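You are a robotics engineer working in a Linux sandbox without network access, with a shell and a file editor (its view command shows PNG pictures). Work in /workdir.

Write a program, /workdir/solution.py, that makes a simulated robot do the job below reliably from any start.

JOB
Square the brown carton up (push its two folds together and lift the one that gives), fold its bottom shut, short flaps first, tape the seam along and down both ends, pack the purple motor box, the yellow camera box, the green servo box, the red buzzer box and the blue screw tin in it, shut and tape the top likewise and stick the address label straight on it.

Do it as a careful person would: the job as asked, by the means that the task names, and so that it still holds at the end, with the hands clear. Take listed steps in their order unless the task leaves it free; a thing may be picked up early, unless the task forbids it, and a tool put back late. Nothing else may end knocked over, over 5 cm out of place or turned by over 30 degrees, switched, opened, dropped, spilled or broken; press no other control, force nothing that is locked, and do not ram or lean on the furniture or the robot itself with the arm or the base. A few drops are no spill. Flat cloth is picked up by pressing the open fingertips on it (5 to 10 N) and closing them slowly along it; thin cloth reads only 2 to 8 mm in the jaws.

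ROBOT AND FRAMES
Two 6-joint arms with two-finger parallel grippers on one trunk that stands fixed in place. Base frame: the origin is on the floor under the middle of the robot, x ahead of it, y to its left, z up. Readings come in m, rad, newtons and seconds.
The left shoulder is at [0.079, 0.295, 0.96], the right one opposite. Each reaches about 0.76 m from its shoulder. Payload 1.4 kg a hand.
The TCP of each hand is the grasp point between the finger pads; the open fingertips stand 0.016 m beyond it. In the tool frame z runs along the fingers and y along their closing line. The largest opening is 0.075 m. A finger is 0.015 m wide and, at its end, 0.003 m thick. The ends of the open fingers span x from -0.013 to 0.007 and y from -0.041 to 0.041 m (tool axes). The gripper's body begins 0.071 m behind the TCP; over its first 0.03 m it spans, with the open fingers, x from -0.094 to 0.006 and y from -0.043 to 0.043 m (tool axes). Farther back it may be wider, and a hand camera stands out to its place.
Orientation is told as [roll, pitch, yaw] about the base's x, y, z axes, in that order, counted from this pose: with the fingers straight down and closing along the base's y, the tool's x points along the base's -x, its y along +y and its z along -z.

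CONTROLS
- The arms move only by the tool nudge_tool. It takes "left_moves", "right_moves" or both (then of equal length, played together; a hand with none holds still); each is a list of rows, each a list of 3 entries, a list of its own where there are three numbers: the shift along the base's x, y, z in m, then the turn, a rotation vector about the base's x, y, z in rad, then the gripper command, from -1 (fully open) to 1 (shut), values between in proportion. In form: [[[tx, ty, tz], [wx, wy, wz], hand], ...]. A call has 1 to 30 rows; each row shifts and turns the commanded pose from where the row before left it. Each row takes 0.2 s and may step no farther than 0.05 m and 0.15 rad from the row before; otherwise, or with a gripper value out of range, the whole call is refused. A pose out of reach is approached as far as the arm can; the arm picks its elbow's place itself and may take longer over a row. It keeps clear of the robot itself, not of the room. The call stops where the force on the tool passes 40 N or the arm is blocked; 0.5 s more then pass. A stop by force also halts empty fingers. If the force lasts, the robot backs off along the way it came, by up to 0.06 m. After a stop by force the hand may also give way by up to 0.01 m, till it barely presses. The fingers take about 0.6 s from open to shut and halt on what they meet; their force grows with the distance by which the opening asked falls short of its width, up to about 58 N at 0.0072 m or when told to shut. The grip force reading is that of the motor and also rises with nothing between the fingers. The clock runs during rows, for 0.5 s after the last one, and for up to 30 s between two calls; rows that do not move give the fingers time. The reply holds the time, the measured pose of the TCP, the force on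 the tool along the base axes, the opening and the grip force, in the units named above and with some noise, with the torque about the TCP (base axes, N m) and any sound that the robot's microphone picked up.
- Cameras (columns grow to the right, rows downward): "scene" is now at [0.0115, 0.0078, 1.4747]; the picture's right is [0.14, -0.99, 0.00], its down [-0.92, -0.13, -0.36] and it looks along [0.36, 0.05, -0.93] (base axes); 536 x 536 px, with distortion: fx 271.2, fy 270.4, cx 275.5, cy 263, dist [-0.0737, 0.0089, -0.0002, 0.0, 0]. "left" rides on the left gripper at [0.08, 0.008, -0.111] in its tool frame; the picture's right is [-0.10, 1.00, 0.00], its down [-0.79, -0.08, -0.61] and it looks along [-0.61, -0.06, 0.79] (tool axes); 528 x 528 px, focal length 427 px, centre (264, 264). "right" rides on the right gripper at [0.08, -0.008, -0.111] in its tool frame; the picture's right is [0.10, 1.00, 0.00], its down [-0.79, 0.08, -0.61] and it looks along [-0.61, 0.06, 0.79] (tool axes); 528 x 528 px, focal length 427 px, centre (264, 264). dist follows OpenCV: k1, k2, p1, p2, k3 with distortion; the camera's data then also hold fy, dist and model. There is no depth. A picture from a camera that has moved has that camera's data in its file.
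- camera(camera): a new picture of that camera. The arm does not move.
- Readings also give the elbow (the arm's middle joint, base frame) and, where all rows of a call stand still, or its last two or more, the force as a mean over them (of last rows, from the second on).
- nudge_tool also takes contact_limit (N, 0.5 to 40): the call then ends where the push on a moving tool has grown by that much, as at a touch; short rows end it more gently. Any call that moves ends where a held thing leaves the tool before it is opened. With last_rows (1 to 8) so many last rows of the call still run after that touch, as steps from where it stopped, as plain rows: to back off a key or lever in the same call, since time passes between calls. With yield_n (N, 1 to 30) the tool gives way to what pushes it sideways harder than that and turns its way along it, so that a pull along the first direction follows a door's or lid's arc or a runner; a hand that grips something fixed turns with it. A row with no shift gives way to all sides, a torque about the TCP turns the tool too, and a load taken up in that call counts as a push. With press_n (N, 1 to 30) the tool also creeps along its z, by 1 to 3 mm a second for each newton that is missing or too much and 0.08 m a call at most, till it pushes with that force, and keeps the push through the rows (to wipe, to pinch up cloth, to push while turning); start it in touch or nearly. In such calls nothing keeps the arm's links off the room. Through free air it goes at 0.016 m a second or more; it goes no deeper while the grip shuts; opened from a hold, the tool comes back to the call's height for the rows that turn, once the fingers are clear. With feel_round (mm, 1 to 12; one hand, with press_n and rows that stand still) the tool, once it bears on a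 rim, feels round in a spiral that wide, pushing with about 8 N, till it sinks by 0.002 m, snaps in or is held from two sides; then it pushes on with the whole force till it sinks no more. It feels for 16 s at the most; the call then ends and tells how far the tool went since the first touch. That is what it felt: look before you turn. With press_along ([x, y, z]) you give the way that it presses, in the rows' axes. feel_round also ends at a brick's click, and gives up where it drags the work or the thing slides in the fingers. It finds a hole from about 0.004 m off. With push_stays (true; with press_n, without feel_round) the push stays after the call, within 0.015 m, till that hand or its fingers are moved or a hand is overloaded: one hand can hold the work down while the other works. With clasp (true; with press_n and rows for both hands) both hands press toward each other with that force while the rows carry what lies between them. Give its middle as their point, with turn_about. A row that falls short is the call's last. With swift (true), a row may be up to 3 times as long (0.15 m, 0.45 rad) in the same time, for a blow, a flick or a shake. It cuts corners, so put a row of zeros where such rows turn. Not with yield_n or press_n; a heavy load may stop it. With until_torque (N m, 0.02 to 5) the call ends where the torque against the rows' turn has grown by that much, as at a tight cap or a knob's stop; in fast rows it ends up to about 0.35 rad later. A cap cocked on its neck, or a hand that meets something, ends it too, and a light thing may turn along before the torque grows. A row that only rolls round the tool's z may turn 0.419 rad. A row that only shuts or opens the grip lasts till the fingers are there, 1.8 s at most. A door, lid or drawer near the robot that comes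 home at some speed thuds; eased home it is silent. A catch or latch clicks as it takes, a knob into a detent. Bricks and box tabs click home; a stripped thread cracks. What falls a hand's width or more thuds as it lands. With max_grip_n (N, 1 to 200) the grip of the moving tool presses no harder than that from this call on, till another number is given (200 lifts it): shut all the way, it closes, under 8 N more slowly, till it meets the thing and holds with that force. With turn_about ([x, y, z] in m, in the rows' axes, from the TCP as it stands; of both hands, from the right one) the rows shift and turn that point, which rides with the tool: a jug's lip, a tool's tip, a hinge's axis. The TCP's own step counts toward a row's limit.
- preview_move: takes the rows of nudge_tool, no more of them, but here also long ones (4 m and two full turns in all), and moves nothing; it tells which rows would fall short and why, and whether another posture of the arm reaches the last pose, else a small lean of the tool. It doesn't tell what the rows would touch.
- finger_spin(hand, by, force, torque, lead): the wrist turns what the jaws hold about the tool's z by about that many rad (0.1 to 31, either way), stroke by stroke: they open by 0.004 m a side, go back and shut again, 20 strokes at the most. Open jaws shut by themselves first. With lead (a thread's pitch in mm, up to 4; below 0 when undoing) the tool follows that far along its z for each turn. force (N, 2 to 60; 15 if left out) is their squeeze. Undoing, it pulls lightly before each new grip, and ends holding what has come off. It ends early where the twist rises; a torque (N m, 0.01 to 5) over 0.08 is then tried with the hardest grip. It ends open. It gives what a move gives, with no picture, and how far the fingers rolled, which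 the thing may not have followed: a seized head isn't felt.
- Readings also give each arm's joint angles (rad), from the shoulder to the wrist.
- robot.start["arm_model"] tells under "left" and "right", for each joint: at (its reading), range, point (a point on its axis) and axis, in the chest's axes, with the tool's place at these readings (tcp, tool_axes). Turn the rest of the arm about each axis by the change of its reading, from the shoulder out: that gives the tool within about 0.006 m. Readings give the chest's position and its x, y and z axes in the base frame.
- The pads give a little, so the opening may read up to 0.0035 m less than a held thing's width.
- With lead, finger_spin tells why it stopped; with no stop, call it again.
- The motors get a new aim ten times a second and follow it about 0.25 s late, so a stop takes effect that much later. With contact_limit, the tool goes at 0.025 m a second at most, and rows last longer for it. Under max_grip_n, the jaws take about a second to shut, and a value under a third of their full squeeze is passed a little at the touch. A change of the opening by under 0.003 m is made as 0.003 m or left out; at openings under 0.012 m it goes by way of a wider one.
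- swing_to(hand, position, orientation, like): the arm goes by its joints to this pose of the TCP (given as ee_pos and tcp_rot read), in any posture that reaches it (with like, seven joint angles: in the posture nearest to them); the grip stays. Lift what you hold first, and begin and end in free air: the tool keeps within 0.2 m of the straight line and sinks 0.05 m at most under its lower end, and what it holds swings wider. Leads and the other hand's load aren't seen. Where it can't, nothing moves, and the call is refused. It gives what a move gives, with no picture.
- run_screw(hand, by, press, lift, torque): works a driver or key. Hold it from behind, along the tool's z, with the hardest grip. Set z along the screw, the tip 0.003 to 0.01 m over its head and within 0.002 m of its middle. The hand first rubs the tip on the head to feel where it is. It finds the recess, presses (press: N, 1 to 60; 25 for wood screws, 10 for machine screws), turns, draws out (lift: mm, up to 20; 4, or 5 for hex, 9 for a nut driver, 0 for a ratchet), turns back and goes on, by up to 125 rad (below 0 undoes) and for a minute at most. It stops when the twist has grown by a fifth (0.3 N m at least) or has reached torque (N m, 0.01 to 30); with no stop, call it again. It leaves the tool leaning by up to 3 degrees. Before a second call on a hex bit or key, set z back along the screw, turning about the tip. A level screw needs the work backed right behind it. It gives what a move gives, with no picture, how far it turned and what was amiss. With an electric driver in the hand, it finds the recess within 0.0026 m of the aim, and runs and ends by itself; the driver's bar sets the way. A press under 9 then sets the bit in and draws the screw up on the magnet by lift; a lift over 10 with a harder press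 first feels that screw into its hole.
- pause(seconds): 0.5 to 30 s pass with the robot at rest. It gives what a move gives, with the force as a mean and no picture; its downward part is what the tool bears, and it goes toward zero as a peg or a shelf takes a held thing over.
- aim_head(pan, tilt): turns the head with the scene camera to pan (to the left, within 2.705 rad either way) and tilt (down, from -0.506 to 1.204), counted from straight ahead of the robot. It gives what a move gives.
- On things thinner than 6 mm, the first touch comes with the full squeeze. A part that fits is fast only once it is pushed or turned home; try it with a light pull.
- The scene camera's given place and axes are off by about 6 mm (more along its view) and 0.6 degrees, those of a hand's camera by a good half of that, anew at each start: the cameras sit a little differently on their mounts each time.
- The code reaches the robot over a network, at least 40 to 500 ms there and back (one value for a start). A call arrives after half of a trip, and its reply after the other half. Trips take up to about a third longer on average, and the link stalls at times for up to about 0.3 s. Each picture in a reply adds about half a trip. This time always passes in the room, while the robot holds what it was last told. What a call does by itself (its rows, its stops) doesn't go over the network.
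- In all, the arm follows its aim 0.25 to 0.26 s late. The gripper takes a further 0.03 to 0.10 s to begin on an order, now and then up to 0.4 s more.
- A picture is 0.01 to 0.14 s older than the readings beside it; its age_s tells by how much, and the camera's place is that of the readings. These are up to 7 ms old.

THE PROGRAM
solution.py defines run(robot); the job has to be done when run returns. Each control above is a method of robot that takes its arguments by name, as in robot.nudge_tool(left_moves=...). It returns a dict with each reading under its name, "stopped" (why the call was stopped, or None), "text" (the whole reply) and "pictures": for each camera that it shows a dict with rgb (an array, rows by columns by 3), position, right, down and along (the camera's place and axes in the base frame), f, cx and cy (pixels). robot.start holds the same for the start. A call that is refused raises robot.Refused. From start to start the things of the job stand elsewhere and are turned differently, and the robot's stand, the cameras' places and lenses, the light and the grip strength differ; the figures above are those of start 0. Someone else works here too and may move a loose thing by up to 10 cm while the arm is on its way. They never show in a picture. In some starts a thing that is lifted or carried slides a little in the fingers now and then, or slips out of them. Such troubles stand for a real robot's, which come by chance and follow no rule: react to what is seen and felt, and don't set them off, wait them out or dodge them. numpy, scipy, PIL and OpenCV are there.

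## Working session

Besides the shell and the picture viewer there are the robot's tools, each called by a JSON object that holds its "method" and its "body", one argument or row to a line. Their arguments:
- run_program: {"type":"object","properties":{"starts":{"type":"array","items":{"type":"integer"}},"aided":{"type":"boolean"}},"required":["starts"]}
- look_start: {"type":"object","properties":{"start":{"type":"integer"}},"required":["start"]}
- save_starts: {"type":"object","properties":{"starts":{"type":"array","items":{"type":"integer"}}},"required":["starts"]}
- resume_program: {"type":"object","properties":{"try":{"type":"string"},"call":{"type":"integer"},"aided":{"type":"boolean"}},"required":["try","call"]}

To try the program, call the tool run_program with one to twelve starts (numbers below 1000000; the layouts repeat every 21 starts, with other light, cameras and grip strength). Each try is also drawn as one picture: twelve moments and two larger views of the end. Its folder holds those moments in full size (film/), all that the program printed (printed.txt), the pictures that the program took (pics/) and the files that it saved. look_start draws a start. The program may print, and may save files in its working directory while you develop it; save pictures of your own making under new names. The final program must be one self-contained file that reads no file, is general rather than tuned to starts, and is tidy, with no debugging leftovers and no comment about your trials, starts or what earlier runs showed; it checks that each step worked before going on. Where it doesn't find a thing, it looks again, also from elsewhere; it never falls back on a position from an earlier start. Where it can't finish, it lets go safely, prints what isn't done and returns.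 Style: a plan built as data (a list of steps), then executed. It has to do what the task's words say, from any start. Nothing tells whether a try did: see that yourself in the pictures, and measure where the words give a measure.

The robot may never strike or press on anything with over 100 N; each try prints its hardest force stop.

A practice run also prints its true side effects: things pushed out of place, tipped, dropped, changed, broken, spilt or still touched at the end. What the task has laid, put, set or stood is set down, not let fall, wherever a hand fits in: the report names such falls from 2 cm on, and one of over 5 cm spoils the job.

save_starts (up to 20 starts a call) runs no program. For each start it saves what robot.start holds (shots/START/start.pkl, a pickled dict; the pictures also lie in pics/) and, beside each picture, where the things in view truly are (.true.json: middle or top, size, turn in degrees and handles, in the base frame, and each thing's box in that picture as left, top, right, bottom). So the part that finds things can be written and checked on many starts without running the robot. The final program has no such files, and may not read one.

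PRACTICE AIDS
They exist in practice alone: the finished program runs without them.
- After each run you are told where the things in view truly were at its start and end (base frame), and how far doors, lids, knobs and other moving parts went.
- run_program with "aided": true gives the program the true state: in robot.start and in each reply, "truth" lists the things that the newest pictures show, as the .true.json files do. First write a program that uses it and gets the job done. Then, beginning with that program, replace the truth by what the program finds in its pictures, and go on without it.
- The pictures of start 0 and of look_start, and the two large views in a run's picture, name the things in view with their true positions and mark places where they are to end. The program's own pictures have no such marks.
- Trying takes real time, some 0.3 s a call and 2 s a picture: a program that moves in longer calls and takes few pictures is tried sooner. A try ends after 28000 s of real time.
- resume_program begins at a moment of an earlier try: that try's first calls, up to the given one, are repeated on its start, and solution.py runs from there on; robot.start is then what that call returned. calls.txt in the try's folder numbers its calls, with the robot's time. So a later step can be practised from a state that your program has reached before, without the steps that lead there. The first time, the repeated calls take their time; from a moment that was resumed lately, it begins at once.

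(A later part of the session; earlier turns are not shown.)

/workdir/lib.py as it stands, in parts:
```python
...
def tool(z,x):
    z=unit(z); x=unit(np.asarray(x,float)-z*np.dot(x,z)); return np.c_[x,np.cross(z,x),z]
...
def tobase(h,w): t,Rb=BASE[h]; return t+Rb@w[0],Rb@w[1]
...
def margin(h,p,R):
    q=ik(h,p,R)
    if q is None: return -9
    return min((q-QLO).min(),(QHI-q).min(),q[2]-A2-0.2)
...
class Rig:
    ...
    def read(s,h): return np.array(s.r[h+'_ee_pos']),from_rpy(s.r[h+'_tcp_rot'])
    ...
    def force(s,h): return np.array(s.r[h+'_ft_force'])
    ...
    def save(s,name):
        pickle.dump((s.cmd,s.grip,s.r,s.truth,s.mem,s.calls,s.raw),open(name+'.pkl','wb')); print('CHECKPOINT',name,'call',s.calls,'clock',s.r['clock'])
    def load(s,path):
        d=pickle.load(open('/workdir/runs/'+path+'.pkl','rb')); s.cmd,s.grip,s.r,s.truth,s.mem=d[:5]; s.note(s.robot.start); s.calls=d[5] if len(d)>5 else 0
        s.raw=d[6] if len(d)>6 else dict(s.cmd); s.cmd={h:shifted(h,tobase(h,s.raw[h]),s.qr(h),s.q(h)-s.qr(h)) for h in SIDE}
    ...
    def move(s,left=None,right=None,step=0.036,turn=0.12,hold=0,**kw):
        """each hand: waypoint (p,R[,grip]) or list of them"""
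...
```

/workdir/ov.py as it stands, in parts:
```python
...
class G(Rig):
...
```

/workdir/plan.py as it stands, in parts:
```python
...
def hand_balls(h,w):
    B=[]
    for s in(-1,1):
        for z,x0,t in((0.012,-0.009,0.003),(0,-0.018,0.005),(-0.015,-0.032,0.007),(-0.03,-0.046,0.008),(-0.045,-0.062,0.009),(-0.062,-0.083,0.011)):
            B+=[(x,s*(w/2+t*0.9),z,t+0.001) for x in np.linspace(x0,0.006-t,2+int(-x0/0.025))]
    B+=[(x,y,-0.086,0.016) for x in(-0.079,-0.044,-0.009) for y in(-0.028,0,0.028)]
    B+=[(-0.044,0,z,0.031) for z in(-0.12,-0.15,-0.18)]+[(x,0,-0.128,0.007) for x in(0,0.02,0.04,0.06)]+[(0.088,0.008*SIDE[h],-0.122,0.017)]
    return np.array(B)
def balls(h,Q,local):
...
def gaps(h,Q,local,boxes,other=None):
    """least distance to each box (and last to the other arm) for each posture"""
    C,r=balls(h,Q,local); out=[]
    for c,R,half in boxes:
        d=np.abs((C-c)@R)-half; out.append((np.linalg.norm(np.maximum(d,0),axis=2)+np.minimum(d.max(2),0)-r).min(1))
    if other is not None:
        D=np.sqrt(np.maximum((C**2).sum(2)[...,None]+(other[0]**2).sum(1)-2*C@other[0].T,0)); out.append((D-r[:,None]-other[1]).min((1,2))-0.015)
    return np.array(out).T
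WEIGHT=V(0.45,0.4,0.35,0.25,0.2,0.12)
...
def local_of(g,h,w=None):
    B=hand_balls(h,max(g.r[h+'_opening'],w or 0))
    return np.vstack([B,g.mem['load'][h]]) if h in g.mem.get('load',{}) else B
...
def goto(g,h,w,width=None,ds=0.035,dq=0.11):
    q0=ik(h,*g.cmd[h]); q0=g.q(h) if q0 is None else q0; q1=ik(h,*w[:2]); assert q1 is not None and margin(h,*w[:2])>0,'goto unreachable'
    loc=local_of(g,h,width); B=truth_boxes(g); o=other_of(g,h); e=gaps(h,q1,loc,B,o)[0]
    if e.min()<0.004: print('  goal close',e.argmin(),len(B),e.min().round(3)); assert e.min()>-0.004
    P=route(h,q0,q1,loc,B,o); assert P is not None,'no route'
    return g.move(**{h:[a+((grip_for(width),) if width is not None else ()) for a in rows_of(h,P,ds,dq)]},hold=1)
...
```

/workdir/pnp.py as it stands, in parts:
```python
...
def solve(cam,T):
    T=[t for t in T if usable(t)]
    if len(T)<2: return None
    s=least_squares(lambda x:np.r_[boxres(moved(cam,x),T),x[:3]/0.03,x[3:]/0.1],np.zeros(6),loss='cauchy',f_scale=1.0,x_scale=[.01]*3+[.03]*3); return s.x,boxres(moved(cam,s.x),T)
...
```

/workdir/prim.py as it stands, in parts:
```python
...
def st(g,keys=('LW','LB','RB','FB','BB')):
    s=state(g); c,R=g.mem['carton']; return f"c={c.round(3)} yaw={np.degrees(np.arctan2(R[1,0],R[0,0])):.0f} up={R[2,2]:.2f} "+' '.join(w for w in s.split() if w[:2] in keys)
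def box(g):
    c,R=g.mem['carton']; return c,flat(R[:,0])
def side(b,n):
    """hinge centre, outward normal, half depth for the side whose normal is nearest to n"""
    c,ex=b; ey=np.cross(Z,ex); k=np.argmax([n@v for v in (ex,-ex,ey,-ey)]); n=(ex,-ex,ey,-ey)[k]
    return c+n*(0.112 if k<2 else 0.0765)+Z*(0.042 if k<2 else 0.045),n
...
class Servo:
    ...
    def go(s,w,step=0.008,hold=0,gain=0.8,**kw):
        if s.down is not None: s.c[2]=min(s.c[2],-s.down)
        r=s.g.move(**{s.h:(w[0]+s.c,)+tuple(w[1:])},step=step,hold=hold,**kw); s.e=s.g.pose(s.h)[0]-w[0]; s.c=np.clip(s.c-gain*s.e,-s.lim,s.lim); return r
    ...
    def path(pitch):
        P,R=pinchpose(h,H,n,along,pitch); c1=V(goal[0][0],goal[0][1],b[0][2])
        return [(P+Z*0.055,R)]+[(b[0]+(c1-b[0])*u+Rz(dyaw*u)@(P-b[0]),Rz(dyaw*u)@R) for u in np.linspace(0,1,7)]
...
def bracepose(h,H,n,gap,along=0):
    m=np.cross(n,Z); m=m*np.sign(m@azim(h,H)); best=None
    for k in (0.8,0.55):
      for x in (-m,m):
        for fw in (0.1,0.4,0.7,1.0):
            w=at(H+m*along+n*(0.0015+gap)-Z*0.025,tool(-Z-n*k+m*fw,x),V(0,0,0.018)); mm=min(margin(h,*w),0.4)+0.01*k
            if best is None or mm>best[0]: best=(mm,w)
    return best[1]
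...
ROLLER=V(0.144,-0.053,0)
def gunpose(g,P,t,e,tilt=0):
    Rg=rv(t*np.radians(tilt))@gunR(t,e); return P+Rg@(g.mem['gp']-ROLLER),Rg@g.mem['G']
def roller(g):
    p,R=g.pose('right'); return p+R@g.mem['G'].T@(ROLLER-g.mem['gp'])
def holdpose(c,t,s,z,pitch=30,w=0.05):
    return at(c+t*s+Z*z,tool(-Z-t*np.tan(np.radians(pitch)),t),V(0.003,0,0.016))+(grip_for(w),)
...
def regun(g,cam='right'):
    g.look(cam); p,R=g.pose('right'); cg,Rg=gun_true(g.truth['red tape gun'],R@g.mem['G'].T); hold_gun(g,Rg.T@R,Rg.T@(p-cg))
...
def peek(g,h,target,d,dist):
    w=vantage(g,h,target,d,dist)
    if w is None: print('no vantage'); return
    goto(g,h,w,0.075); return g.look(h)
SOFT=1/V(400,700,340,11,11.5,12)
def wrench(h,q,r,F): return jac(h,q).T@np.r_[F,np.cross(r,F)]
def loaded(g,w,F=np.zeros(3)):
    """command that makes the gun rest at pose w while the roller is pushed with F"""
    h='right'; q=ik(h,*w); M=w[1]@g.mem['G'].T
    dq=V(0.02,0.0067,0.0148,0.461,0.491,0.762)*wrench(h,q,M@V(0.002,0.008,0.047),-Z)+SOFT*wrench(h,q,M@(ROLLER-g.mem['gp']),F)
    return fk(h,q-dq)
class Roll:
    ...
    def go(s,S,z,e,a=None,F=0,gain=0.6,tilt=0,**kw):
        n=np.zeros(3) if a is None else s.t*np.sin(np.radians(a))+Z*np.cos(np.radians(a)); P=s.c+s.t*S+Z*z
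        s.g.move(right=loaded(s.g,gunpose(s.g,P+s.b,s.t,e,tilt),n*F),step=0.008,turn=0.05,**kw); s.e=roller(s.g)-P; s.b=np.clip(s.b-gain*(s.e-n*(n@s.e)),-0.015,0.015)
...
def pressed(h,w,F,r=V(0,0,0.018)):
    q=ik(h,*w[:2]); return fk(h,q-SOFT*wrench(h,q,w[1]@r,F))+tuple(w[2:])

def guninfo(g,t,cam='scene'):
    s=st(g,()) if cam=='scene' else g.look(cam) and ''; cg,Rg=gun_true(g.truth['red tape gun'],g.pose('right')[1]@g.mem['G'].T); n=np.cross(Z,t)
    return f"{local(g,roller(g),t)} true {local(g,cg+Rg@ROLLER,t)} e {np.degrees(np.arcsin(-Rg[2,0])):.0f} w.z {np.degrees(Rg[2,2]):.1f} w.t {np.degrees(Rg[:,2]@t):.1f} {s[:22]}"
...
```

{"method": "resume_program", "body": {
  "try": "067_start4",
  "call": 236,
  "aided": true
}}

```text
start 4: the program ran to its end; ended at 366 s after 78 calls; force stops 0; side effects: pc gun is still touched; picture: runs/068_start4/film.png
truly, at the start (base frame, m): brown carton middle [0.453, 0.122, 0.742], turned -90.0 degrees; purple motor box middle [0.457, 0.342, 0.764], turned 11.0 degrees; brown carton inside top [0.414, 0.122, 0.818], turned -90.0 degrees; yellow camera box middle [0.638, -0.199, 0.758], turned -35.0 degrees; green servo box middle [0.503, -0.2, 0.757], turned -158.0 degrees; red buzzer box middle [0.374, 0.324, 0.753], turned 97.0 degrees; blue screw tin middle [0.631, -0.108, 0.756], turned -2.0 degrees; address label middle [0.608, 0.371, 0.815], turned -114.0 degrees; brown carton left bottom flap middle [0.373, 0.157, 0.748], turned to 0.0 degrees (shut 90.0, open 0.0); brown carton front bottom flap middle [0.37, 0.122, 0.742], turned to 0.0 degrees (shut 90.0, open 0.0); brown carton left wall middle [0.453, 0.157, 0.748], turned to 2.0 degrees (shut 90.0, open 0.0); brown carton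 left top flap middle [0.533, 0.158, 0.748], turned to 0.0 degrees (shut 90.0, open 0.0); red tape gun middle [0.534, -0.318, 0.769], turned 3.0 degrees; brown carton front top flap middle [0.537, 0.122, 0.742], turned to 0.0 degrees (shut 90.0, open 0.0); brown carton back bottom flap middle [0.37, -0.028, 0.751], turned to 0.0 degrees (shut 90.0, open 0.0); brown carton back wall middle [0.454, -0.028, 0.751], turned to 178.0 degrees (shut 90.0, open 0.0)
truly, at the end (base frame, m): brown carton middle [0.443, -0.093, 0.861], turned -17.0 degrees; purple motor box middle [0.457, 0.342, 0.764], turned 11.0 degrees; brown carton inside top [0.465, -0.019, 0.901], turned -17.0 degrees; yellow camera box middle [0.638, -0.199, 0.758], turned -35.0 degrees; green servo box middle [0.503, -0.2, 0.757], turned -158.0 degrees; red buzzer box middle [0.374, 0.324, 0.753], turned 97.0 degrees; address label middle [0.608, 0.371, 0.815], turned -114.0 degrees; red tape gun middle [0.437, -0.29, 1.027], turned -23.0 degrees; brown carton front bottom flap middle [0.451, -0.065, 0.932], turned to 49.8 degrees (shut 90.0, open 0.0); brown carton right bottom flap middle [0.533, -0.041, 0.901], turned to 93.3 degrees (shut 90.0, open 0.0); brown carton left bottom flap middle [0.392, 0.004, 0.902], turned to 91.9 degrees (shut 90.0, open 0.0); brown carton back bottom flap middle [0.473, 0.027, 0.93], turned to 53.3 degrees (shut 90.0, open 0.0); brown carton front top flap middle [0.443, -0.092, 0.778], turned to 0.9 degrees (shut 90.0, open 0.0); brown carton right wall middle [0.57, -0.05, 0.861], turned to 92.1 degrees (shut 90.0, open 0.0); brown carton left wall middle [0.355, 0.014, 0.861], turned to 92.1 degrees (shut 90.0, open 0.0); brown carton back wall middle [0.482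, 0.056, 0.861], turned to 87.9 degrees (shut 90.0, open 0.0)
truly, parts that move: brown carton left bottom flap turns from 90 (shut) to 0 (open) degrees: 0 at the start, 0 to 92.1 on the way, 91.9 at the end; brown carton front bottom flap turns from 90 (shut) to 0 (open) degrees: 0 at the start, -0.4 to 90.4 on the way, 49.8 at the end; brown carton left wall turns from 90 (shut) to 0 (open) degrees: 2 at the start, 2 to 92.1 on the way, 92.1 at the end; brown carton left top flap turns from 90 (shut) to 0 (open) degrees: 0 at the start, 0 to 1.1 on the way, 1.1 at the end; brown carton front top flap turns from 90 (shut) to 0 (open) degrees: 0 at the start, 0 to 1.1 on the way, 0.9 at the end; brown carton back bottom flap turns from 90 (shut) to 0 (open) degrees: 0 at the start, -6.3 to 90.4 on the way, 53.3 at the end; brown carton back wall turns from 90 (shut) to 0 (open) degrees: 178 at the start, 87.6 to 178 on the way, 87.9 at the end; brown carton right bottom flap turns from 90 (shut) to 0 (open) degrees: 93.5 at the start, 93.3 to 93.5 on the way, 93.3 at the end
   0.3  56.1] e 76 w.z -0.0 w.t 1.0 c=[ 0.456 -0.014  0.86
-0.075 [-74.8   1.3  54.9] true [-76.5   2.8  55.9] e 75 w.z 1.0 w.t -2.1 c=[ 0.456 -0.014  0.86
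-0.06 [-59.1   1.2  55.2] true [-58.2   2.5  55.8] e 75 w.z 1.0 w.t -2.1 c=[ 0.456 -0.014  0.86
CHECKPOINT a call 262 clock 315.9
  SOUND heard rip
-0.03 [-30.3  -0.1  56.6] true [-29.7  -1.9  58.1] e 68 w.z 0.0 w.t 0.2 c=[ 0.456 -0.014  0.86
0 [ 1.6 -1.7 57.1] true [ 2.6 -3.9 58.3] e 63 w.z -0.0 w.t -0.3 c=[ 0.456 -0.014  0.86
0.03 [29.5 -1.1 57.6] true [32.1 -4.3 58.7] e 57 w.z 0.1 w.t -1.0 c=[ 0.456 -0.014  0.86
  SOUND heard snap
0.055 [54.3 -0.4 57.9] true [54.8 -3.3 59.6] e 52 w.z 0.1 w.t -1.0 c=[ 0.456 -0.014  0.86
sidehold (-0.075, 50, -60, 330) [-0.0017  0.0627]
[0.0005 0.0047 0.0002]
CHECKPOINT b call 276 clock 334.1
0.08 [79.4  1.2 58.5] true [80.  -1.9 59.8] e 46 w.z 0.0 w.t -0.7 c=[ 0.456 -0.013  0.86
0.095 [94.9  1.4 58.6] true [97.3  0.4 59.8] e 43 w.z 1.0 w.t -1.3 c=[ 0.456 -0.013  0.86
0.104 [104.5   2.1  59.2] true [105.6   0.6  60.6] e 41 w.z 1.0 w.t -1.0 c=[ 0.456 -0.013  0.86
0.109 [112.1   0.1  57.2] true [116.9  -3.6  57.5] e 41 w.z -0.0 w.t -1.1 c=[ 0.456 -0.013  0.86
  SOUND heard rip
0 [117.1   1.7  54.6] true [118.6  -1.2  55.8] e 39 w.z 0.0 w.t -0.7 c=[ 0.456 -0.013  0.86
45 [121.5   0.2  57.2] true [123.1  -2.6  57.5] e 39 w.z 0.0 w.t -0.7 c=[ 0.456 -0.013  0.86
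90 [123.7   1.2  47.8] true [126.   -1.7  47.5] e 39 w.z 0.0 w.t -0.7 c=[ 0.456 -0.013  0.86
CHECKPOINT c call 290 clock 342.3
0.041 [119.4   6.3  42. ] true [124.6   2.9  42. ] e 38 w.z 1.0 w.t -0.4 c=[ 0.456 -0.013  0.86
0.04 [118.1   3.6  41.5] true [124.2  -0.2  41.1] e 38 w.z -0.0 w.t 0.7 c=[ 0.456 -0.014  0.86
0.03 [118.1   2.7  30. ] true [123.8  -0.5  29.5] e 38 w.z 1.0 w.t -0.0 c=[ 0.457 -0.014  0.86
0.015 [118.    2.4  15. ] true [124.8  -1.2  14.1] e 38 w.z 0.9 w.t 0.1 c=[ 0.457 -0.014  0.86
0 [118.    1.3   1.3] true [123.7  -2.7   0.4] e 38 w.z 1.0 w.t -0.0 c=[ 0.457 -0.014  0.86
-0.012 [118.1   0.7 -11.7] true [124.3  -4.3 -12.7] e 38 w.z 1.0 w.t -0.6 c=[ 0.457 -0.014  0.86
CHECKPOINT d call 302 clock 348.5
46 [120.2  -6.3  -6.7] true [124.9  -9.7  -7.8] e 45 w.z -1.0 w.t 0.5 c=[ 0.461 -0.016  0.86
54 [123.4  -7.9  -9.7] true [127.2 -10.8 -10.1] e 53 w.z -1.0 w.t -0.7 c=[ 0.462 -0.016  0.86
62 [127.1  -8.   -8.2] true [131.8 -11.2  -7.9] e 61 w.z -2.0 w.t -0.5 c=[ 0.462 -0.016  0.86
away
c=[ 0.463 -0.018  0.861] yaw=164 up=-1.00 LW=92 FB=50 RB=93 LB=92 BB=53
CHECKPOINT e call 314 clock 366.0
no vantage
```

```bash
cd /workdir; head -22 runs/068*/printed.txt | cut -c1-100; CROP=215,170,140 python see.py 068 4 400 12:18 21:23 25:26 -6:-5 -2:
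```

```text
wall [-123.2    1.    -9.7] true [-124.7    3.    -8.9] e 78 w.z 1.0 w.t -1.5 c=[ 0.455 -0.014  0.86
0.005 [-123.4    0.     3.6] true [-125.4   -0.6    4.6] e 78 w.z 0.0 w.t 0.9 c=[ 0.453 -0.014  0.86
0.02 [-122.7   -1.    19.5] true [-124.7   -0.4   22.2] e 78 w.z 0.1 w.t -0.7 c=[ 0.452 -0.014  0.86
0.035 [-122.7   -0.5   33.6] true [-124.6   -0.4   35.8] e 78 w.z 0.1 w.t -0.7 c=[ 0.451 -0.014  0.8
0.043 [-122.1   -0.2   39.9] true [-124.1   -0.4   41.4] e 78 w.z 0.1 w.t -0.7 c=[ 0.451 -0.014  0.8
-70 [-122.7   -0.7   42.6] true [-124.9   -1.4   43.9] e 78 w.z 0.0 w.t 0.5 c=[ 0.451 -0.014  0.86
-45 [-116.1   -2.1   52.8] true [-115.9   -1.9   53.7] e 78 w.z 0.0 w.t -1.1 c=[ 0.456 -0.014  0.86
-20 [-112.6    0.1   55.2] true [-113.7   -0.7   55.6] e 78 w.z 0.0 w.t 0.5 c=[ 0.456 -0.014  0.86
0 [-110.9    1.6   54.8] true [-110.4    1.1   55.7] e 78 w.z 0.1 w.t -1.2 c=[ 0.456 -0.014  0.86
-0.095 [-96.3   1.7  55.2] true [-97.    0.3  56.1] e 76 w.z -0.0 w.t 1.0 c=[ 0.456 -0.014  0.86
-0.075 [-74.8   1.3  54.9] true [-76.5   2.8  55.9] e 75 w.z 1.0 w.t -2.1 c=[ 0.456 -0.014  0.86
-0.06 [-59.1   1.2  55.2] true [-58.2   2.5  55.8] e 75 w.z 1.0 w.t -2.1 c=[ 0.456 -0.014  0.86
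CHECKPOINT a call 262 clock 315.9
  SOUND heard rip
-0.03 [-30.3  -0.1  56.6] true [-29.7  -1.9  58.1] e 68 w.z 0.0 w.t 0.2 c=[ 0.456 -0.014  0.86
0 [ 1.6 -1.7 57.1] true [ 2.6 -3.9 58.3] e 63 w.z -0.0 w.t -0.3 c=[ 0.456 -0.014  0.86
0.03 [29.5 -1.1 57.6] true [32.1 -4.3 58.7] e 57 w.z 0.1 w.t -1.0 c=[ 0.456 -0.014  0.86
  SOUND heard snap
0.055 [54.3 -0.4 57.9] true [54.8 -3.3 59.6] e 52 w.z 0.1 w.t -1.0 c=[ 0.456 -0.014  0.86
sidehold (-0.075, 50, -60, 330) [-0.0017  0.0627]
[0.0005 0.0047 0.0002]
CHECKPOINT b call 276 clock 334.1
/workdir/runs/068_start4 34 pics
```

View /workdir/v/a.png

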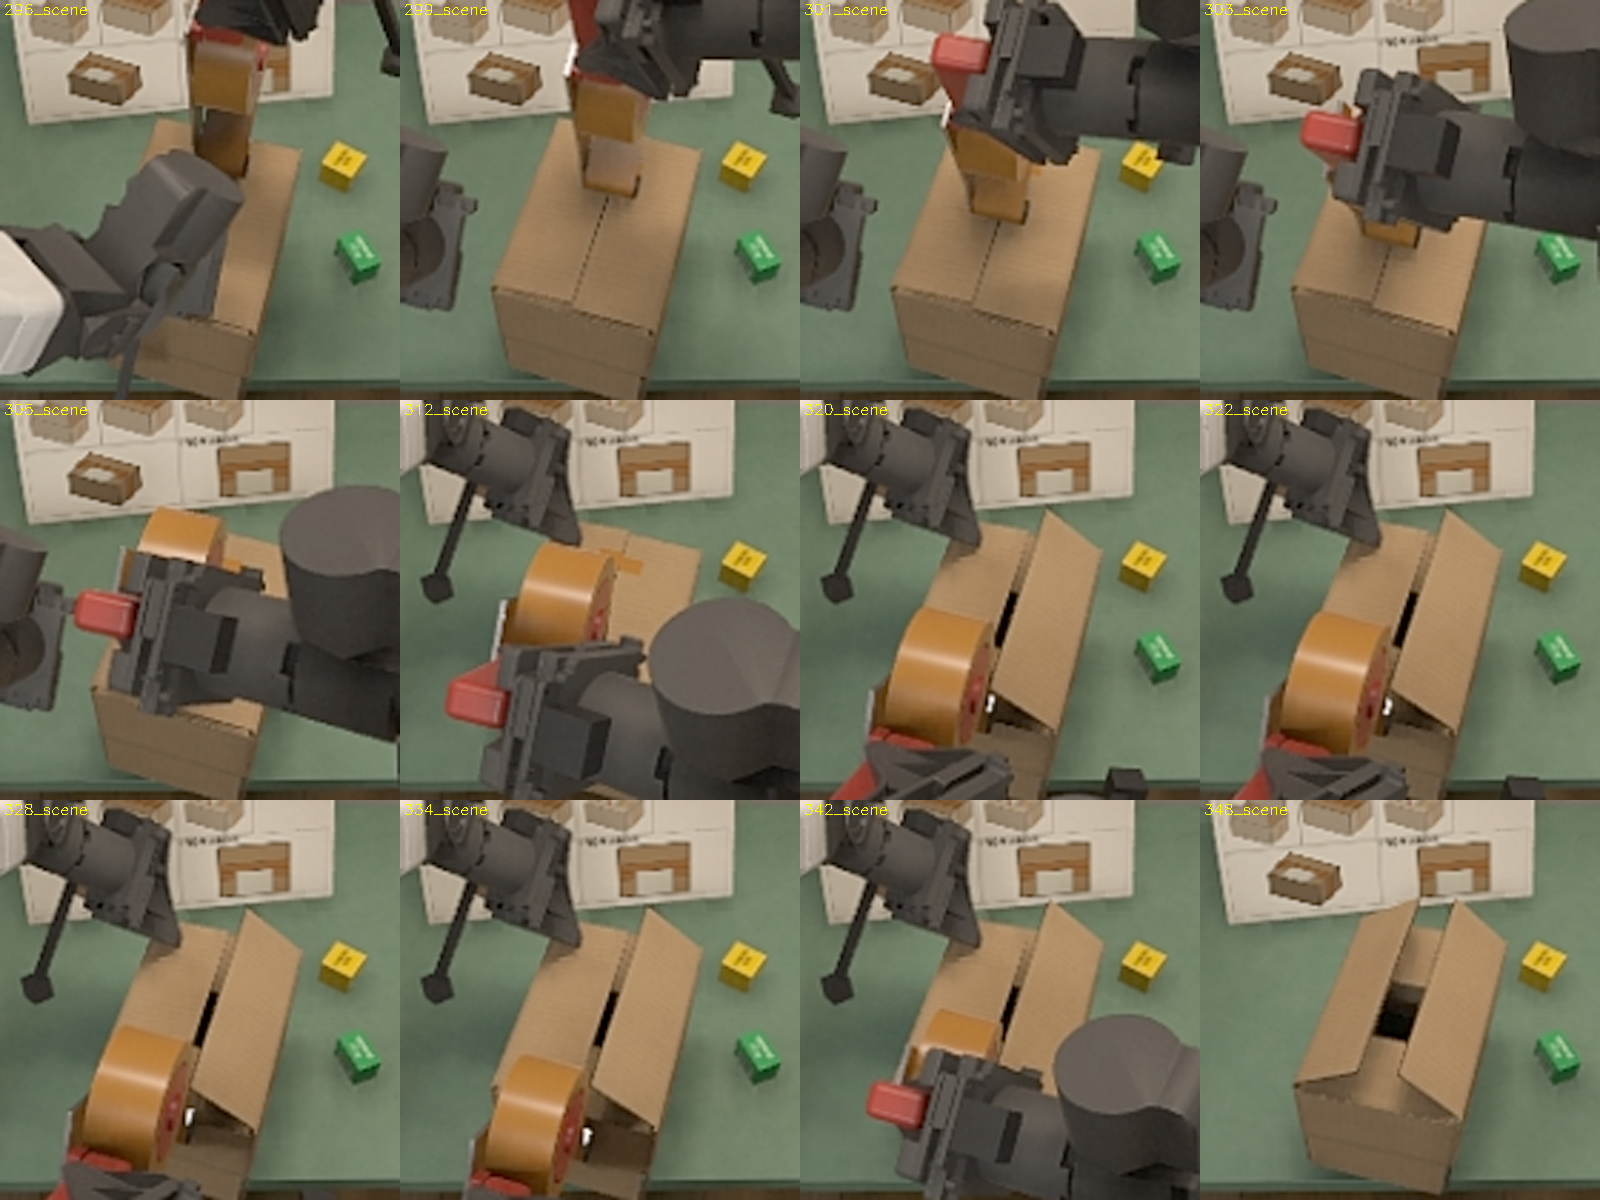

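```bash
cd /workdir; cat > solution.py <<'E'
import sys; sys.path.insert(0,'/workdir')
from prim import *
def run(robot):
    g=Rig(robot); g.load('067_start4/c'); c,t=box(g); r=Roll(g,c,t); r.b=g.mem['b']; n=np.cross(t,Z)
    def info(tag): print(tag,guninfo(g,t),g.force('right'))
    A=g.cmd['left']
    def both_go(S,z,e,a,F,ff):
        P=c+t*S+Z*z; nn=t*np.sin(np.radians(a))+Z*np.cos(np.radians(a))
        g.move(left=pressed('left',A,Z*7+t*ff),right=loaded(g,gunpose(g,P+r.b,t,e),nn*F),step=0.006,turn=0.04); er=roller(g)-P; r.b=np.clip(r.b-0.6*(er-nn*(nn@er)),-0.015,0.015)
    r.go(-0.128,-0.008,78); both_go(-0.124,-0.008,78,-90,2,1); both_go(-0.124,-0.008,78,-90,5.5,4); info('wall')
    for z in(0.005,0.02,0.035): both_go(-0.124,z,78,-90,5.5,4); info(z)
    both_go(-0.124,0.043,78,-90,5,4)
    for a,F,ff in((-70,4.5,3),(-45,4.5,2),(-20,5,1),(0,5.5,0)): both_go(-0.1135+0.0105*np.sin(np.radians(a)),0.047+0.0105*np.cos(np.radians(a)),77,a,F,ff); info(a)
    for S,e in((-0.095,76),(-0.075,75),(-0.06,74)): r.go(S,0.058,e,0,5.5); info(S)
    g.mem['b']=r.b; g.save('a')
    p,R=A; g.move(left=[(p+Z*0.02,R),(p+Z*0.025+n*0.11+t*0.02,R,1.0)],step=0.02)
    for S,e,F in((-0.04,68,5),(-0.02,65,4.5),(0,62,4),(0.02,59,3.5),(0.04,56,3),(0.06,53,2.5)): r.go(S,0.058,e,0,F); info((S,F))
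    g.mem['b']=r.b; g.save('b')
    peek(g,'left',c-t*0.113+Z*0.02,t*0.3-Z*0.6-n*0.7,0.25)
E
```

```text
(no output)
```

{"method": "resume_program", "body": {
  "try": "067_start4",
  "call": 236,
  "aided": true
}}

```text
start 4: the program ran to its end; ended at 330 s after 38 calls; force stops 0; side effects: pc carton front bottom is still touched; pc gun is still touched; picture: runs/069_start4/film.png
truly, at the start (base frame, m): brown carton middle [0.453, 0.122, 0.742], turned -90.0 degrees; purple motor box middle [0.457, 0.342, 0.764], turned 11.0 degrees; brown carton inside top [0.414, 0.122, 0.818], turned -90.0 degrees; yellow camera box middle [0.638, -0.199, 0.758], turned -35.0 degrees; green servo box middle [0.503, -0.2, 0.757], turned -158.0 degrees; red buzzer box middle [0.374, 0.324, 0.753], turned 97.0 degrees; blue screw tin middle [0.631, -0.108, 0.756], turned -2.0 degrees; address label middle [0.608, 0.371, 0.815], turned -114.0 degrees; brown carton left bottom flap middle [0.373, 0.157, 0.748], turned to 0.0 degrees (shut 90.0, open 0.0); brown carton front bottom flap middle [0.37, 0.122, 0.742], turned to 0.0 degrees (shut 90.0, open 0.0); brown carton left wall middle [0.453, 0.157, 0.748], turned to 2.0 degrees (shut 90.0, open 0.0); brown carton left top flap middle [0.533, 0.158, 0.748], turned to 0.0 degrees (shut 90.0, open 0.0); red tape gun middle [0.534, -0.318, 0.769], turned 3.0 degrees; brown carton front top flap middle [0.537, 0.122, 0.742], turned to 0.0 degrees (shut 90.0, open 0.0); brown carton back bottom flap middle [0.37, -0.028, 0.751], turned to 0.0 degrees (shut 90.0, open 0.0); brown carton back wall middle [0.454, -0.028, 0.751], turned to 178.0 degrees (shut 90.0, open 0.0)
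truly, at the end (base frame, m): brown carton inside top [0.274, 0.014, 0.879], turned -18.0 degrees; red buzzer box middle [0.374, 0.324, 0.753], turned 97.0 degrees; address label middle [0.608, 0.371, 0.815], turned -114.0 degrees; red tape gun middle [0.368, 0.027, 1.044], turned -22.0 degrees; brown carton back wall middle [0.307, 0.09, 0.853], turned to 87.6 degrees (shut 90.0, open 0.0); brown carton back bottom flap middle [0.264, 0.061, 0.907], turned to 53.2 degrees (shut 90.0, open 0.0); brown carton right bottom flap middle [0.332, -0.006, 0.914], turned to 93.0 degrees (shut 90.0, open 0.0); brown carton front bottom flap middle [0.25, -0.028, 0.895], turned to 58.8 degrees (shut 90.0, open 0.0); brown carton left bottom flap middle [0.21, 0.037, 0.842], turned to 91.9 degrees (shut 90.0, open 0.0); brown carton left wall middle [0.199, 0.045, 0.788], turned to 92.4 degrees (shut 90.0, open 0.0); label feeder middle [0.632, 0.36, 0.777], turned -114.0 degrees
truly, parts that move: brown carton left bottom flap turns from 90 (shut) to 0 (open) degrees: 0 at the start, 0 to 92 on the way, 91.9 at the end; brown carton front bottom flap turns from 90 (shut) to 0 (open) degrees: 0 at the start, 0 to 89.9 on the way, 58.8 at the end; brown carton left wall turns from 90 (shut) to 0 (open) degrees: 2 at the start, 2 to 92.4 on the way, 92.4 at the end; brown carton left top flap turns from 90 (shut) to 0 (open) degrees: 0 at the start, 0 to 1.1 on the way, 1 at the end; brown carton front top flap turns from 90 (shut) to 0 (open) degrees: 0 at the start, 0 to 0.5 on the way, 0.5 at the end; brown carton back bottom flap turns from 90 (shut) to 0 (open) degrees: 0 at the start, 0 to 90.4 on the way, 53.2 at the end; brown carton back wall turns from 90 (shut) to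 0 (open) degrees: 178 at the start, 87.6 to 178 on the way, 87.6 at the end; brown carton right bottom flap turns from 90 (shut) to 0 (open) degrees: 93.3 at the start, 93 to 93.4 on the way, 93 at the end
wall [-129.4    4.4  -12.8] true [-123.8    4.5  -13.9] e 83 w.z 1.1 w.t 0.1 c=[ 0.43  -0.006  0.86 [ 9.6  0.6 -3.2]
0.005 [-120.6    3.5    3.1] true [-126.6    4.     5. ] e 82 w.z 1.1 w.t -0.6 c=[ 0.426 -0.006  0.86 [-5.2 -3.5 -8.3]
0.02 [-121.1    0.8   20.3] true [-125.4    1.2   22. ] e 83 w.z 1.0 w.t 0.2 c=[ 0.425 -0.005  0.86 [-4.8 -3.5 -7.9]
0.035 [-120.7    0.5   33.3] true [-124.6    2.    34.5] e 83 w.z 1.1 w.t -2.0 c=[ 0.424 -0.005  0.86 [-6.2 -2.9 -8.4]
  SOUND heard rip
-70 [-117.4   -1.8   47.6] true [-122.1   -0.7   48.5] e 82 w.z 0.9 w.t -2.5 c=[ 0.427 -0.005  0.86 [10.6 -0.2  1.2]
-45 [-119.    -0.4   46.5] true [-123.3    0.9   47.3] e 81 w.z 1.0 w.t -3.3 c=[ 0.427 -0.005  0.86 [ 6.3  2.  -0.6]
-20 [-124.7   10.4   36.3] true [-125.6    8.4   37.7] e 82 w.z 2.2 w.t -0.1 c=[ 0.427 -0.005  0.86 [-7.6 -2.4 -9.4]
0 [-131.3   10.2   31.9] true [-133.3   10.4   33.5] e 81 w.z 3.1 w.t 0.8 c=[ 0.427 -0.005  0.86 [-9.2 -2.8 -8.7]
-0.095 [-123.7    9.6   27.8] true [-125.8   11.1   27.4] e 78 w.z 4.1 w.t -0.6 c=[ 0.427 -0.005  0.86 [9.7 1.1 0.3]
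-0.075 [-122.2    5.6   31.7] true [-124.6    6.6   32.1] e 74 w.z 4.0 w.t 1.8 c=[ 0.427 -0.005  0.86 [11.1  0.7 -0.5]
  SOUND heard rip
-0.06 [-120.5    5.2   35.5] true [-123.6    7.4   36.4] e 70 w.z 3.9 w.t 2.0 c=[ 0.423 -0.005  0.86 [11.8  0.9 -0.8]
CHECKPOINT a call 261 clock 318.6
  SOUND heard rip
(-0.04, 5) [-155.7  -11.9   34.3] true [-157.2  -12.3   34.7] e 73 w.z 5.2 w.t -1.1 c=[0.295 0.006 0.846]  [ 4.8  2.5 -1.3]
(-0.02, 4.5) [-157.6  -20.1   34.6] true [-158.7  -21.1   35.3] e 70 w.z 5.1 w.t -1.0 c=[0.295 0.006 0.846]  [ 4.   2.1 -2.1]
(0, 4) [-141.   -21.6   35.9] true [-141.7  -22.5   36.5] e 67 w.z 5.1 w.t -1.2 c=[0.295 0.006 0.846]  [ 5.5  2.9 -1.1]
(0.02, 3.5) [-129.2  -24.8   39.1] true [-127.6  -24.7   39.2] e 63 w.z 5.0 w.t -1.3 c=[0.295 0.006 0.846]  [ 4.5  2.8 -0.8]
(0.04, 3) [-121.3  -26.3   45.5] true [-119.1  -26.4   44.9] e 59 w.z 3.9 w.t -0.5 c=[0.293 0.01  0.845]  [ 4.6  3.4 -1. ]
(0.06, 2.5) [-112.6  -25.1   53.2] true [-113.3  -25.9   54.3] e 53 w.z 3.0 w.t 0.3 c=[0.291 0.016 0.844]  [ 4.8  4.  -1.2]
CHECKPOINT b call 274 clock 330.2
no vantage
```

```bash
cd /workdir; cat > t19.py <<'E'
from ov import *
for p in('055_start4/a','056_start4/a','056_start4/b','056_start4/c','058_start4/a','059_start4/a','064_start4/a','065_start4/b','067_start4/c','068_start4/a','068_start4/b','068_start4/c','068_start4/d','069_start4/a'):
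    d=pickle.load(open('runs/'+p+'.pkl','rb')); g=G(p); h='right'; raw=d[6][h] if len(d)>6 else d[0][h]
    qc=ik(h,*tobase(h,raw)); qa=ik(h,*tobase(h,g.read(h))); w=fk(h,qa); M=w[1]@g.mem['G'].T
    dq=qa-qc-V(0.02,0.0067,0.0148,0.461,0.491,0.762)*wrench(h,qa,M@V(0.002,0.008,0.047),-Z)
    r=M@(ROLLER-g.mem['gp']); A=np.array([SOFT*wrench(h,qa,r,F) for F in np.eye(3)]).T; s=V(2,4,4,10,10,10)/1e3
    F=np.linalg.solve((A/s[:,None]).T@(A/s[:,None])+np.eye(3)/5**2,(A/s[:,None]).T@(dq/s)); c,t=box(g); Fz=(A[:,2]/s)@(dq/s)/((A[:,2]/s)**2).sum()
    print(p,(dq*1000).round(),'F(t,n,z)',V(F@t,F@np.cross(Z,t),F[2]).round(1),'z only',Fz.round(1),'per N',(A[:,2]*1000).round(),'e',np.degrees(np.arcsin(-M[2,0])).round())
E
python t19.py
```

```text
055_start4/a [ 1.  6. -7.  9. -5. -6.] F(t,n,z) [-0.  -0.2 -0.7] z only -0.3 per N [ -0.  -1.  -1. -17.  -2.  -1.] e 78.0
056_start4/a [ -4.  10.  -8. -22.  32. -44.] F(t,n,z) [-2.  -0.1 -0.8] z only 1.2 per N [ -0.  -1.  -1. -19.  -2.  -2.] e 76.0
056_start4/b [ -2.  -6.   6. -46.  29. -26.] F(t,n,z) [-1.7 -0.8 -0.3] z only 2.2 per N [ -0.  -1.  -1. -19.  -2.  -2.] e 76.0
056_start4/c [ -2.   1.  -8. -58.  -7. -34.] F(t,n,z) [-0.7 -0.7  1.6] z only 2.9 per N [ -0.  -1.  -1. -22.  -1.  -4.] e 70.0
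058_start4/a [ -3.  -3. -10. -92.   1. -52.] F(t,n,z) [-1.1 -0.9  2.8] z only 4.3 per N [ -0.  -1.  -1. -23.   1.  -5.] e 67.0
059_start4/a [ -1.  -8.  -9. -53.  19. -59.] F(t,n,z) [-0.6 -0.3  3.6] z only 4.0 per N [ -0.  -1.  -1. -16.   6. -11.] e 45.0
064_start4/a [ -2.  -5.  -7. -96.   5. -43.] F(t,n,z) [-1.1 -1.2  2.5] z only 4.3 per N [ -0.  -1.  -1. -23.   1.  -5.] e 66.0
065_start4/b [ -3.  -8.   1. -23.   8. -43.] F(t,n,z) [-2.3 -1.8  0.1] z only 2.2 per N [ -0.  -1.  -1. -15.   6. -11.] e 43.0
067_start4/c [ -5.   9.   1. -19.   1.   1.] F(t,n,z) [-0.1  0.7  1.4] z only 0.9 per N [ -0.  -1.  -1. -16.  -4.  -2.] e 75.0
068_start4/a [ -5.   1.  -5. -30. -17. -12.] F(t,n,z) [0.3 0.7 2.8] z only 1.8 per N [ -0.  -1.  -1. -18.  -3.  -3.] e 72.0
068_start4/b [ -2.  -5.  -2. -57.  -4. -26.] F(t,n,z) [-0.9 -1.3  0.9] z only 2.4 per N [ -0.  -1.  -2. -24.   2. -10.] e 52.0
068_start4/c [  2.  -5.  -0.   1. -11.   8.] F(t,n,z) [1.5 0.9 0.8] z only -0.3 per N [ -0.  -0.  -1. -17.   4. -13.] e 40.0
068_start4/d [  5.  -6.  -2.   3. -27.  33.] F(t,n,z) [4.  1.9 1.4] z only -1.3 per N [ -0.  -0.  -1. -16.   4. -13.] e 39.0
069_start4/a [-11.   9. -14. -60.  51. -92.] F(t,n,z) [-3.2  1.5  1.5] z only 3.8 per N [ -0.  -1.  -1. -19.  -2.  -4.] e 69.0
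```

```bash
cd /workdir
cat >> prim.py <<'E'
class Roll:
    def __init__(s,g,c,t): s.g,s.c,s.t,s.b,s.d=g,c,t,np.zeros(3),{}
    def go(s,S,z,e,a=None,F=0,gain=0.6,left=None,step=0.008,**kw):
        n=np.zeros(3) if a is None else s.t*np.sin(np.radians(a))+Z*np.cos(np.radians(a)); P=s.c+s.t*S+Z*z+sum((d*m for d,m in s.d.values()),np.zeros(3))*(1 if a is not None else 1)
        s.g.move(right=loaded(s.g,gunpose(s.g,P+s.b,s.t,e),n*F),left=left,step=step,turn=0.05,**kw); s.e=roller(s.g)-P; s.b=np.clip(s.b-gain*(s.e-n*(n@s.e)),-0.015,0.015)
        if F>=3: s.d[a]=(np.clip(s.d.get(a,(0,n))[0]+0.7*(n@s.e),-0.012,0.012),n)
    def force(s,a):
        g=s.g; h='right'; qc=ik(h,*g.cmd[h]); qa=g.q(h); M=fk(h,qa)[1]@g.mem['G'].T; n=s.t*np.sin(np.radians(a))+Z*np.cos(np.radians(a))
        dq=qa-qc-V(0.02,0.0067,0.0148,0.461,0.491,0.762)*wrench(h,qa,M@V(0.002,0.008,0.047),-Z); A=SOFT*wrench(h,qa,M@(ROLLER-g.mem['gp']),n)/V(2,4,4,10,10,10)
        return round(A@(dq/V(2,4,4,10,10,10))/(A@A),1)
def toppress(g,c,t,top=0.0475):
    n=np.cross(t,Z); path=[(.10,.011,42),(.124,-.0,40),(.124,-.055,40),(.13,-.055,60),(.145,-.055,70)]
    Q=[ik('right',*gunpose(g,c+t*s+Z*(top+z),t,e)) for s,z,e in path]
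    C,r=balls('right',[q for q in Q if q is not None],local_of(g,'right')); oth=(C.reshape(-1,3),np.tile(r,len(C))); cand=[]
    for s in(-0.05,-0.03):
        for pitch in(10,20,30,40,50):
            for az in range(-100,1,20):
                for roll in range(0,360,30):
                    w=at(c+t*s+n*0.035+Z*top,tool(-Z+Rz(az)@-t*np.tan(np.radians(pitch)),Rz(roll)@t),V(0,0,0.018))
                    if min(margin('left',*w),margin('left',w[0]+Z*0.03,w[1]))>0.1: cand.append((ik('left',*w),w,(s,pitch,az,roll)))
    gp=gaps('left',[a[0] for a in cand],hand_balls('left',0),[(c,np.c_[t,-n,Z],V(.113,.078,.046))],oth)
    tq=np.array([np.linalg.norm(wrench('left',a[0],a[1][1][:,2]*0.018,Z)[3:]) for a in cand])
    sc=np.where(gp[:,0]>-0.003,np.minimum(gp[:,1],0.03),-1)-0.005*np.array([np.linalg.norm((a[0]-g.q('left'))*WEIGHT) for a in cand])-0.15*tq; i=sc.argmax(); print('toppress',cand[i][2],gp[i],tq[i]); return cand[i][1]
E
cat > solution.py <<'E'
import sys; sys.path.insert(0,'/workdir')
from prim import *
def run(robot):
    g=Rig(robot); g.load('067_start4/b'); st(g); c,t=box(g); n=np.cross(t,Z); r=Roll(g,c,t)
    def info(tag,a=0): print(tag,r.force(a),guninfo(g,t))
    H,_=side((c,t),t); B=bracepose('left',H,t,0.0); goto(g,'left',(B[0]+t*0.03,B[1]),0); s=Servo(g,'left'); s.go((B[0]+t*0.01,B[1])); s.go(B); B=g.cmd['left']
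    goto(g,'right',gunpose(g,c-t*0.16-Z*0.008,t,78)); regun(g)
    r.go(-0.145,-0.008,78); r.go(-0.14,-0.008,78); regun(g); r.go(-0.13,-0.008,78); g.mem['b']=r.b; g.save('a')
    r.go(-0.124,-0.008,78,-90,1); r.go(-0.124,-0.008,78,-90,4.5,left=pressed('left',B,t*4)); info('wall',-90)
    for z in(0.005,0.02,0.032,0.04): r.go(-0.124,z,78,-90,4.5); info(z,-90)
    print(r.d); r.d={}; r.go(-0.126,0.04,78,left=B); info('rest',-90); g.move(left=(B[0]+t*0.03,B[1])); g.mem['b']=r.b; g.save('b'); c,t=box(g); r.c=c
    goto(g,'left',holdpose(c,t,0.08,0.115,45),0.055); s=Servo(g,'left'); s.go(holdpose(c,t,0.08,0.10,45,w=0.055))
    for z in(0.085,0.07,0.058,0.05,0.047): s.go(holdpose(c,t,0.08,z,45,w=0.055-(0.085-z)*0.5))
    A=g.cmd['left']; print(st(g)); r.c,_=box(g)
    for a in(-90,-45,0): r.go(-0.1135+0.0125*np.sin(np.radians(a)),0.047+0.0125*np.cos(np.radians(a)),77)
    r.go(-0.106,0.058,76); info('over'); r.go(-0.106,0.057,76,0,4.5); info('press')
    for S,e in((-0.09,76),(-0.075,75),(-0.06,74)): r.go(S,0.057,e,0,4.5); info(S)
    g.mem['b']=r.b; g.save('c')
E
```

```text
(no output)
```

{"method": "resume_program", "body": {
  "try": "067_start4",
  "call": 219,
  "aided": true
}}

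```text
start 4: the program ran to its end; ended at 327 s after 46 calls; force stops 0; side effects: pc carton back bottom is still touched; pc carton front bottom is still touched; pc gun is still touched; picture: runs/070_start4/film.png
truly, at the start (base frame, m): brown carton middle [0.453, 0.122, 0.742], turned -90.0 degrees; purple motor box middle [0.457, 0.342, 0.764], turned 11.0 degrees; brown carton inside top [0.414, 0.122, 0.818], turned -90.0 degrees; yellow camera box middle [0.638, -0.199, 0.758], turned -35.0 degrees; green servo box middle [0.503, -0.2, 0.757], turned -158.0 degrees; red buzzer box middle [0.374, 0.324, 0.753], turned 97.0 degrees; blue screw tin middle [0.631, -0.108, 0.756], turned -2.0 degrees; address label middle [0.608, 0.371, 0.815], turned -114.0 degrees; brown carton left bottom flap middle [0.373, 0.157, 0.748], turned to 0.0 degrees (shut 90.0, open 0.0); brown carton front bottom flap middle [0.37, 0.122, 0.742], turned to 0.0 degrees (shut 90.0, open 0.0); brown carton left wall middle [0.453, 0.157, 0.748], turned to 2.0 degrees (shut 90.0, open 0.0); brown carton left top flap middle [0.533, 0.158, 0.748], turned to 0.0 degrees (shut 90.0, open 0.0); red tape gun middle [0.534, -0.318, 0.769], turned 3.0 degrees; brown carton front top flap middle [0.537, 0.122, 0.742], turned to 0.0 degrees (shut 90.0, open 0.0); brown carton back bottom flap middle [0.37, -0.028, 0.751], turned to 0.0 degrees (shut 90.0, open 0.0); brown carton back wall middle [0.454, -0.028, 0.751], turned to 178.0 degrees (shut 90.0, open 0.0)
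truly, at the end (base frame, m): brown carton middle [0.436, -0.088, 0.861], turned -16.0 degrees; brown carton inside top [0.456, -0.014, 0.901], turned -16.0 degrees; yellow camera box middle [0.638, -0.199, 0.758], turned -35.0 degrees; green servo box middle [0.503, -0.2, 0.757], turned -158.0 degrees; address label middle [0.608, 0.371, 0.815], turned -114.0 degrees; brown carton left bottom flap middle [0.388, 0.004, 0.902], turned to 92.0 degrees (shut 90.0, open 0.0); brown carton left wall middle [0.352, 0.016, 0.861], turned to 87.4 degrees (shut 90.0, open 0.0); red tape gun middle [0.53, -0.035, 1.071], turned -19.0 degrees; brown carton front bottom flap middle [0.446, -0.051, 0.907], turned to 90.1 degrees (shut 90.0, open 0.0); brown carton back bottom flap middle [0.473, 0.022, 0.907], turned to 90.4 degrees (shut 90.0, open 0.0); brown carton back wall middle [0.483, 0.058, 0.861], turned to 92.6 degrees (shut 90.0, open 0.0); brown carton left top flap middle [0.353, 0.015, 0.781], turned to 1.1 degrees (shut 90.0, open 0.0); brown carton right bottom flap middle [0.531, -0.033, 0.901], turned to 93.3 degrees (shut 90.0, open 0.0); brown carton front top flap middle [0.436, -0.087, 0.778], turned to 0.4 degrees (shut 90.0, open 0.0); brown carton back top flap middle [0.483, 0.058, 0.778], turned to 1.1 degrees (shut 90.0, open 0.0); brown carton right wall middle [0.567, -0.045, 0.861], turned to 87.4 degrees (shut 90.0, open 0.0)
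truly, parts that move: brown carton left bottom flap turns from 90 (shut) to 0 (open) degrees: 0 at the start, 0 to 92.1 on the way, 92 at the end; brown carton front bottom flap turns from 90 (shut) to 0 (open) degrees: 0 at the start, -0.4 to 90.4 on the way, 90.1 at the end; brown carton left wall turns from 90 (shut) to 0 (open) degrees: 2 at the start, 2 to 87.5 on the way, 87.4 at the end; brown carton left top flap turns from 90 (shut) to 0 (open) degrees: 0 at the start, 0 to 1.1 on the way, 1.1 at the end; brown carton front top flap turns from 90 (shut) to 0 (open) degrees: 0 at the start, 0 to 1.1 on the way, 0.4 at the end; brown carton back bottom flap turns from 90 (shut) to 0 (open) degrees: 0 at the start, -6.3 to 90.4 on the way, 90.4 at the end; brown carton back wall turns from 90 (shut) to 0 (open) degrees: 178 at the start, 92.5 to 178 on the way, 92.6 at the end; brown carton right bottom flap turns from 90 (shut) to 0 (open) degrees: 93.5 at the start, 93.3 to 93.5 on the way, 93.3 at the end
CHECKPOINT a call 230 clock 297.7
wall 4.1 [-119.2   -0.3   -8.3] true [-124.4   -0.9   -7.3] e 78 w.z 0.0 w.t 0.2 c=[ 0.458 -0.015  0.86
  SOUND heard rip
0.005 4.3 [-118.6    0.2    2.7] true [-125.3    0.6    3.4] e 78 w.z 0.0 w.t -0.3 c=[ 0.458 -0.014  0.86
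0.02 4.3 [-118.3    0.5   21. ] true [-124.2    0.9   23.5] e 78 w.z -0.1 w.t -0.2 c=[ 0.459 -0.014  0.86
0.032 4.3 [-116.5    1.4   27.7] true [-123.7    1.6   30.4] e 77 w.z -0.1 w.t -0.6 c=[ 0.46  -0.014  0.86
0.04 4.3 [-115.6    1.5   30.7] true [-122.2    2.7   33.9] e 77 w.z 0.0 w.t -2.2 c=[ 0.46  -0.014  0.87
{-90: (np.float64(-0.0051605198614733), array([ 0.9501, -0.312 ,  0.    ]))}
rest -0.1 [-125.5   -0.3   42.1] true [-128.    -1.1   43.6] e 77 w.z -0.1 w.t -0.6 c=[ 0.46  -0.014  0.86
CHECKPOINT b call 244 clock 307.1
c=[ 0.46  -0.015  0.861] yaw=163 up=-1.00 LW=87 LB=92 FB=89 BB=90 RB=93
over -0.7 [-102.1    5.5   56.5] true [-104.4    4.9   57.2] e 76 w.z 0.1 w.t 0.5 c=[ 0.46  -0.015  0.86
press 3.6 [-103.9    8.3   53.7] true [-106.9    5.5   56.1] e 76 w.z 0.0 w.t 3.4 c=[ 0.46  -0.015  0.86
  SOUND heard rip
-0.09 3.8 [-96.3   4.2  53.6] true [-98.3   1.7  55.9] e 75 w.z 0.1 w.t 2.9 c=[ 0.46  -0.015  0.86
  SOUND heard rip
-0.075 3.5 [-75.9   2.9  53.3] true [-78.6   0.3  55.7] e 74 w.z 0.0 w.t 2.0 c=[ 0.46  -0.015  0.86
  SOUND heard rip
-0.06 3.9 [-61.4   2.3  53.4] true [-63.4  -0.4  56.5] e 73 w.z 0.1 w.t 1.5 c=[ 0.46  -0.015  0.86
CHECKPOINT c call 265 clock 327.0
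```

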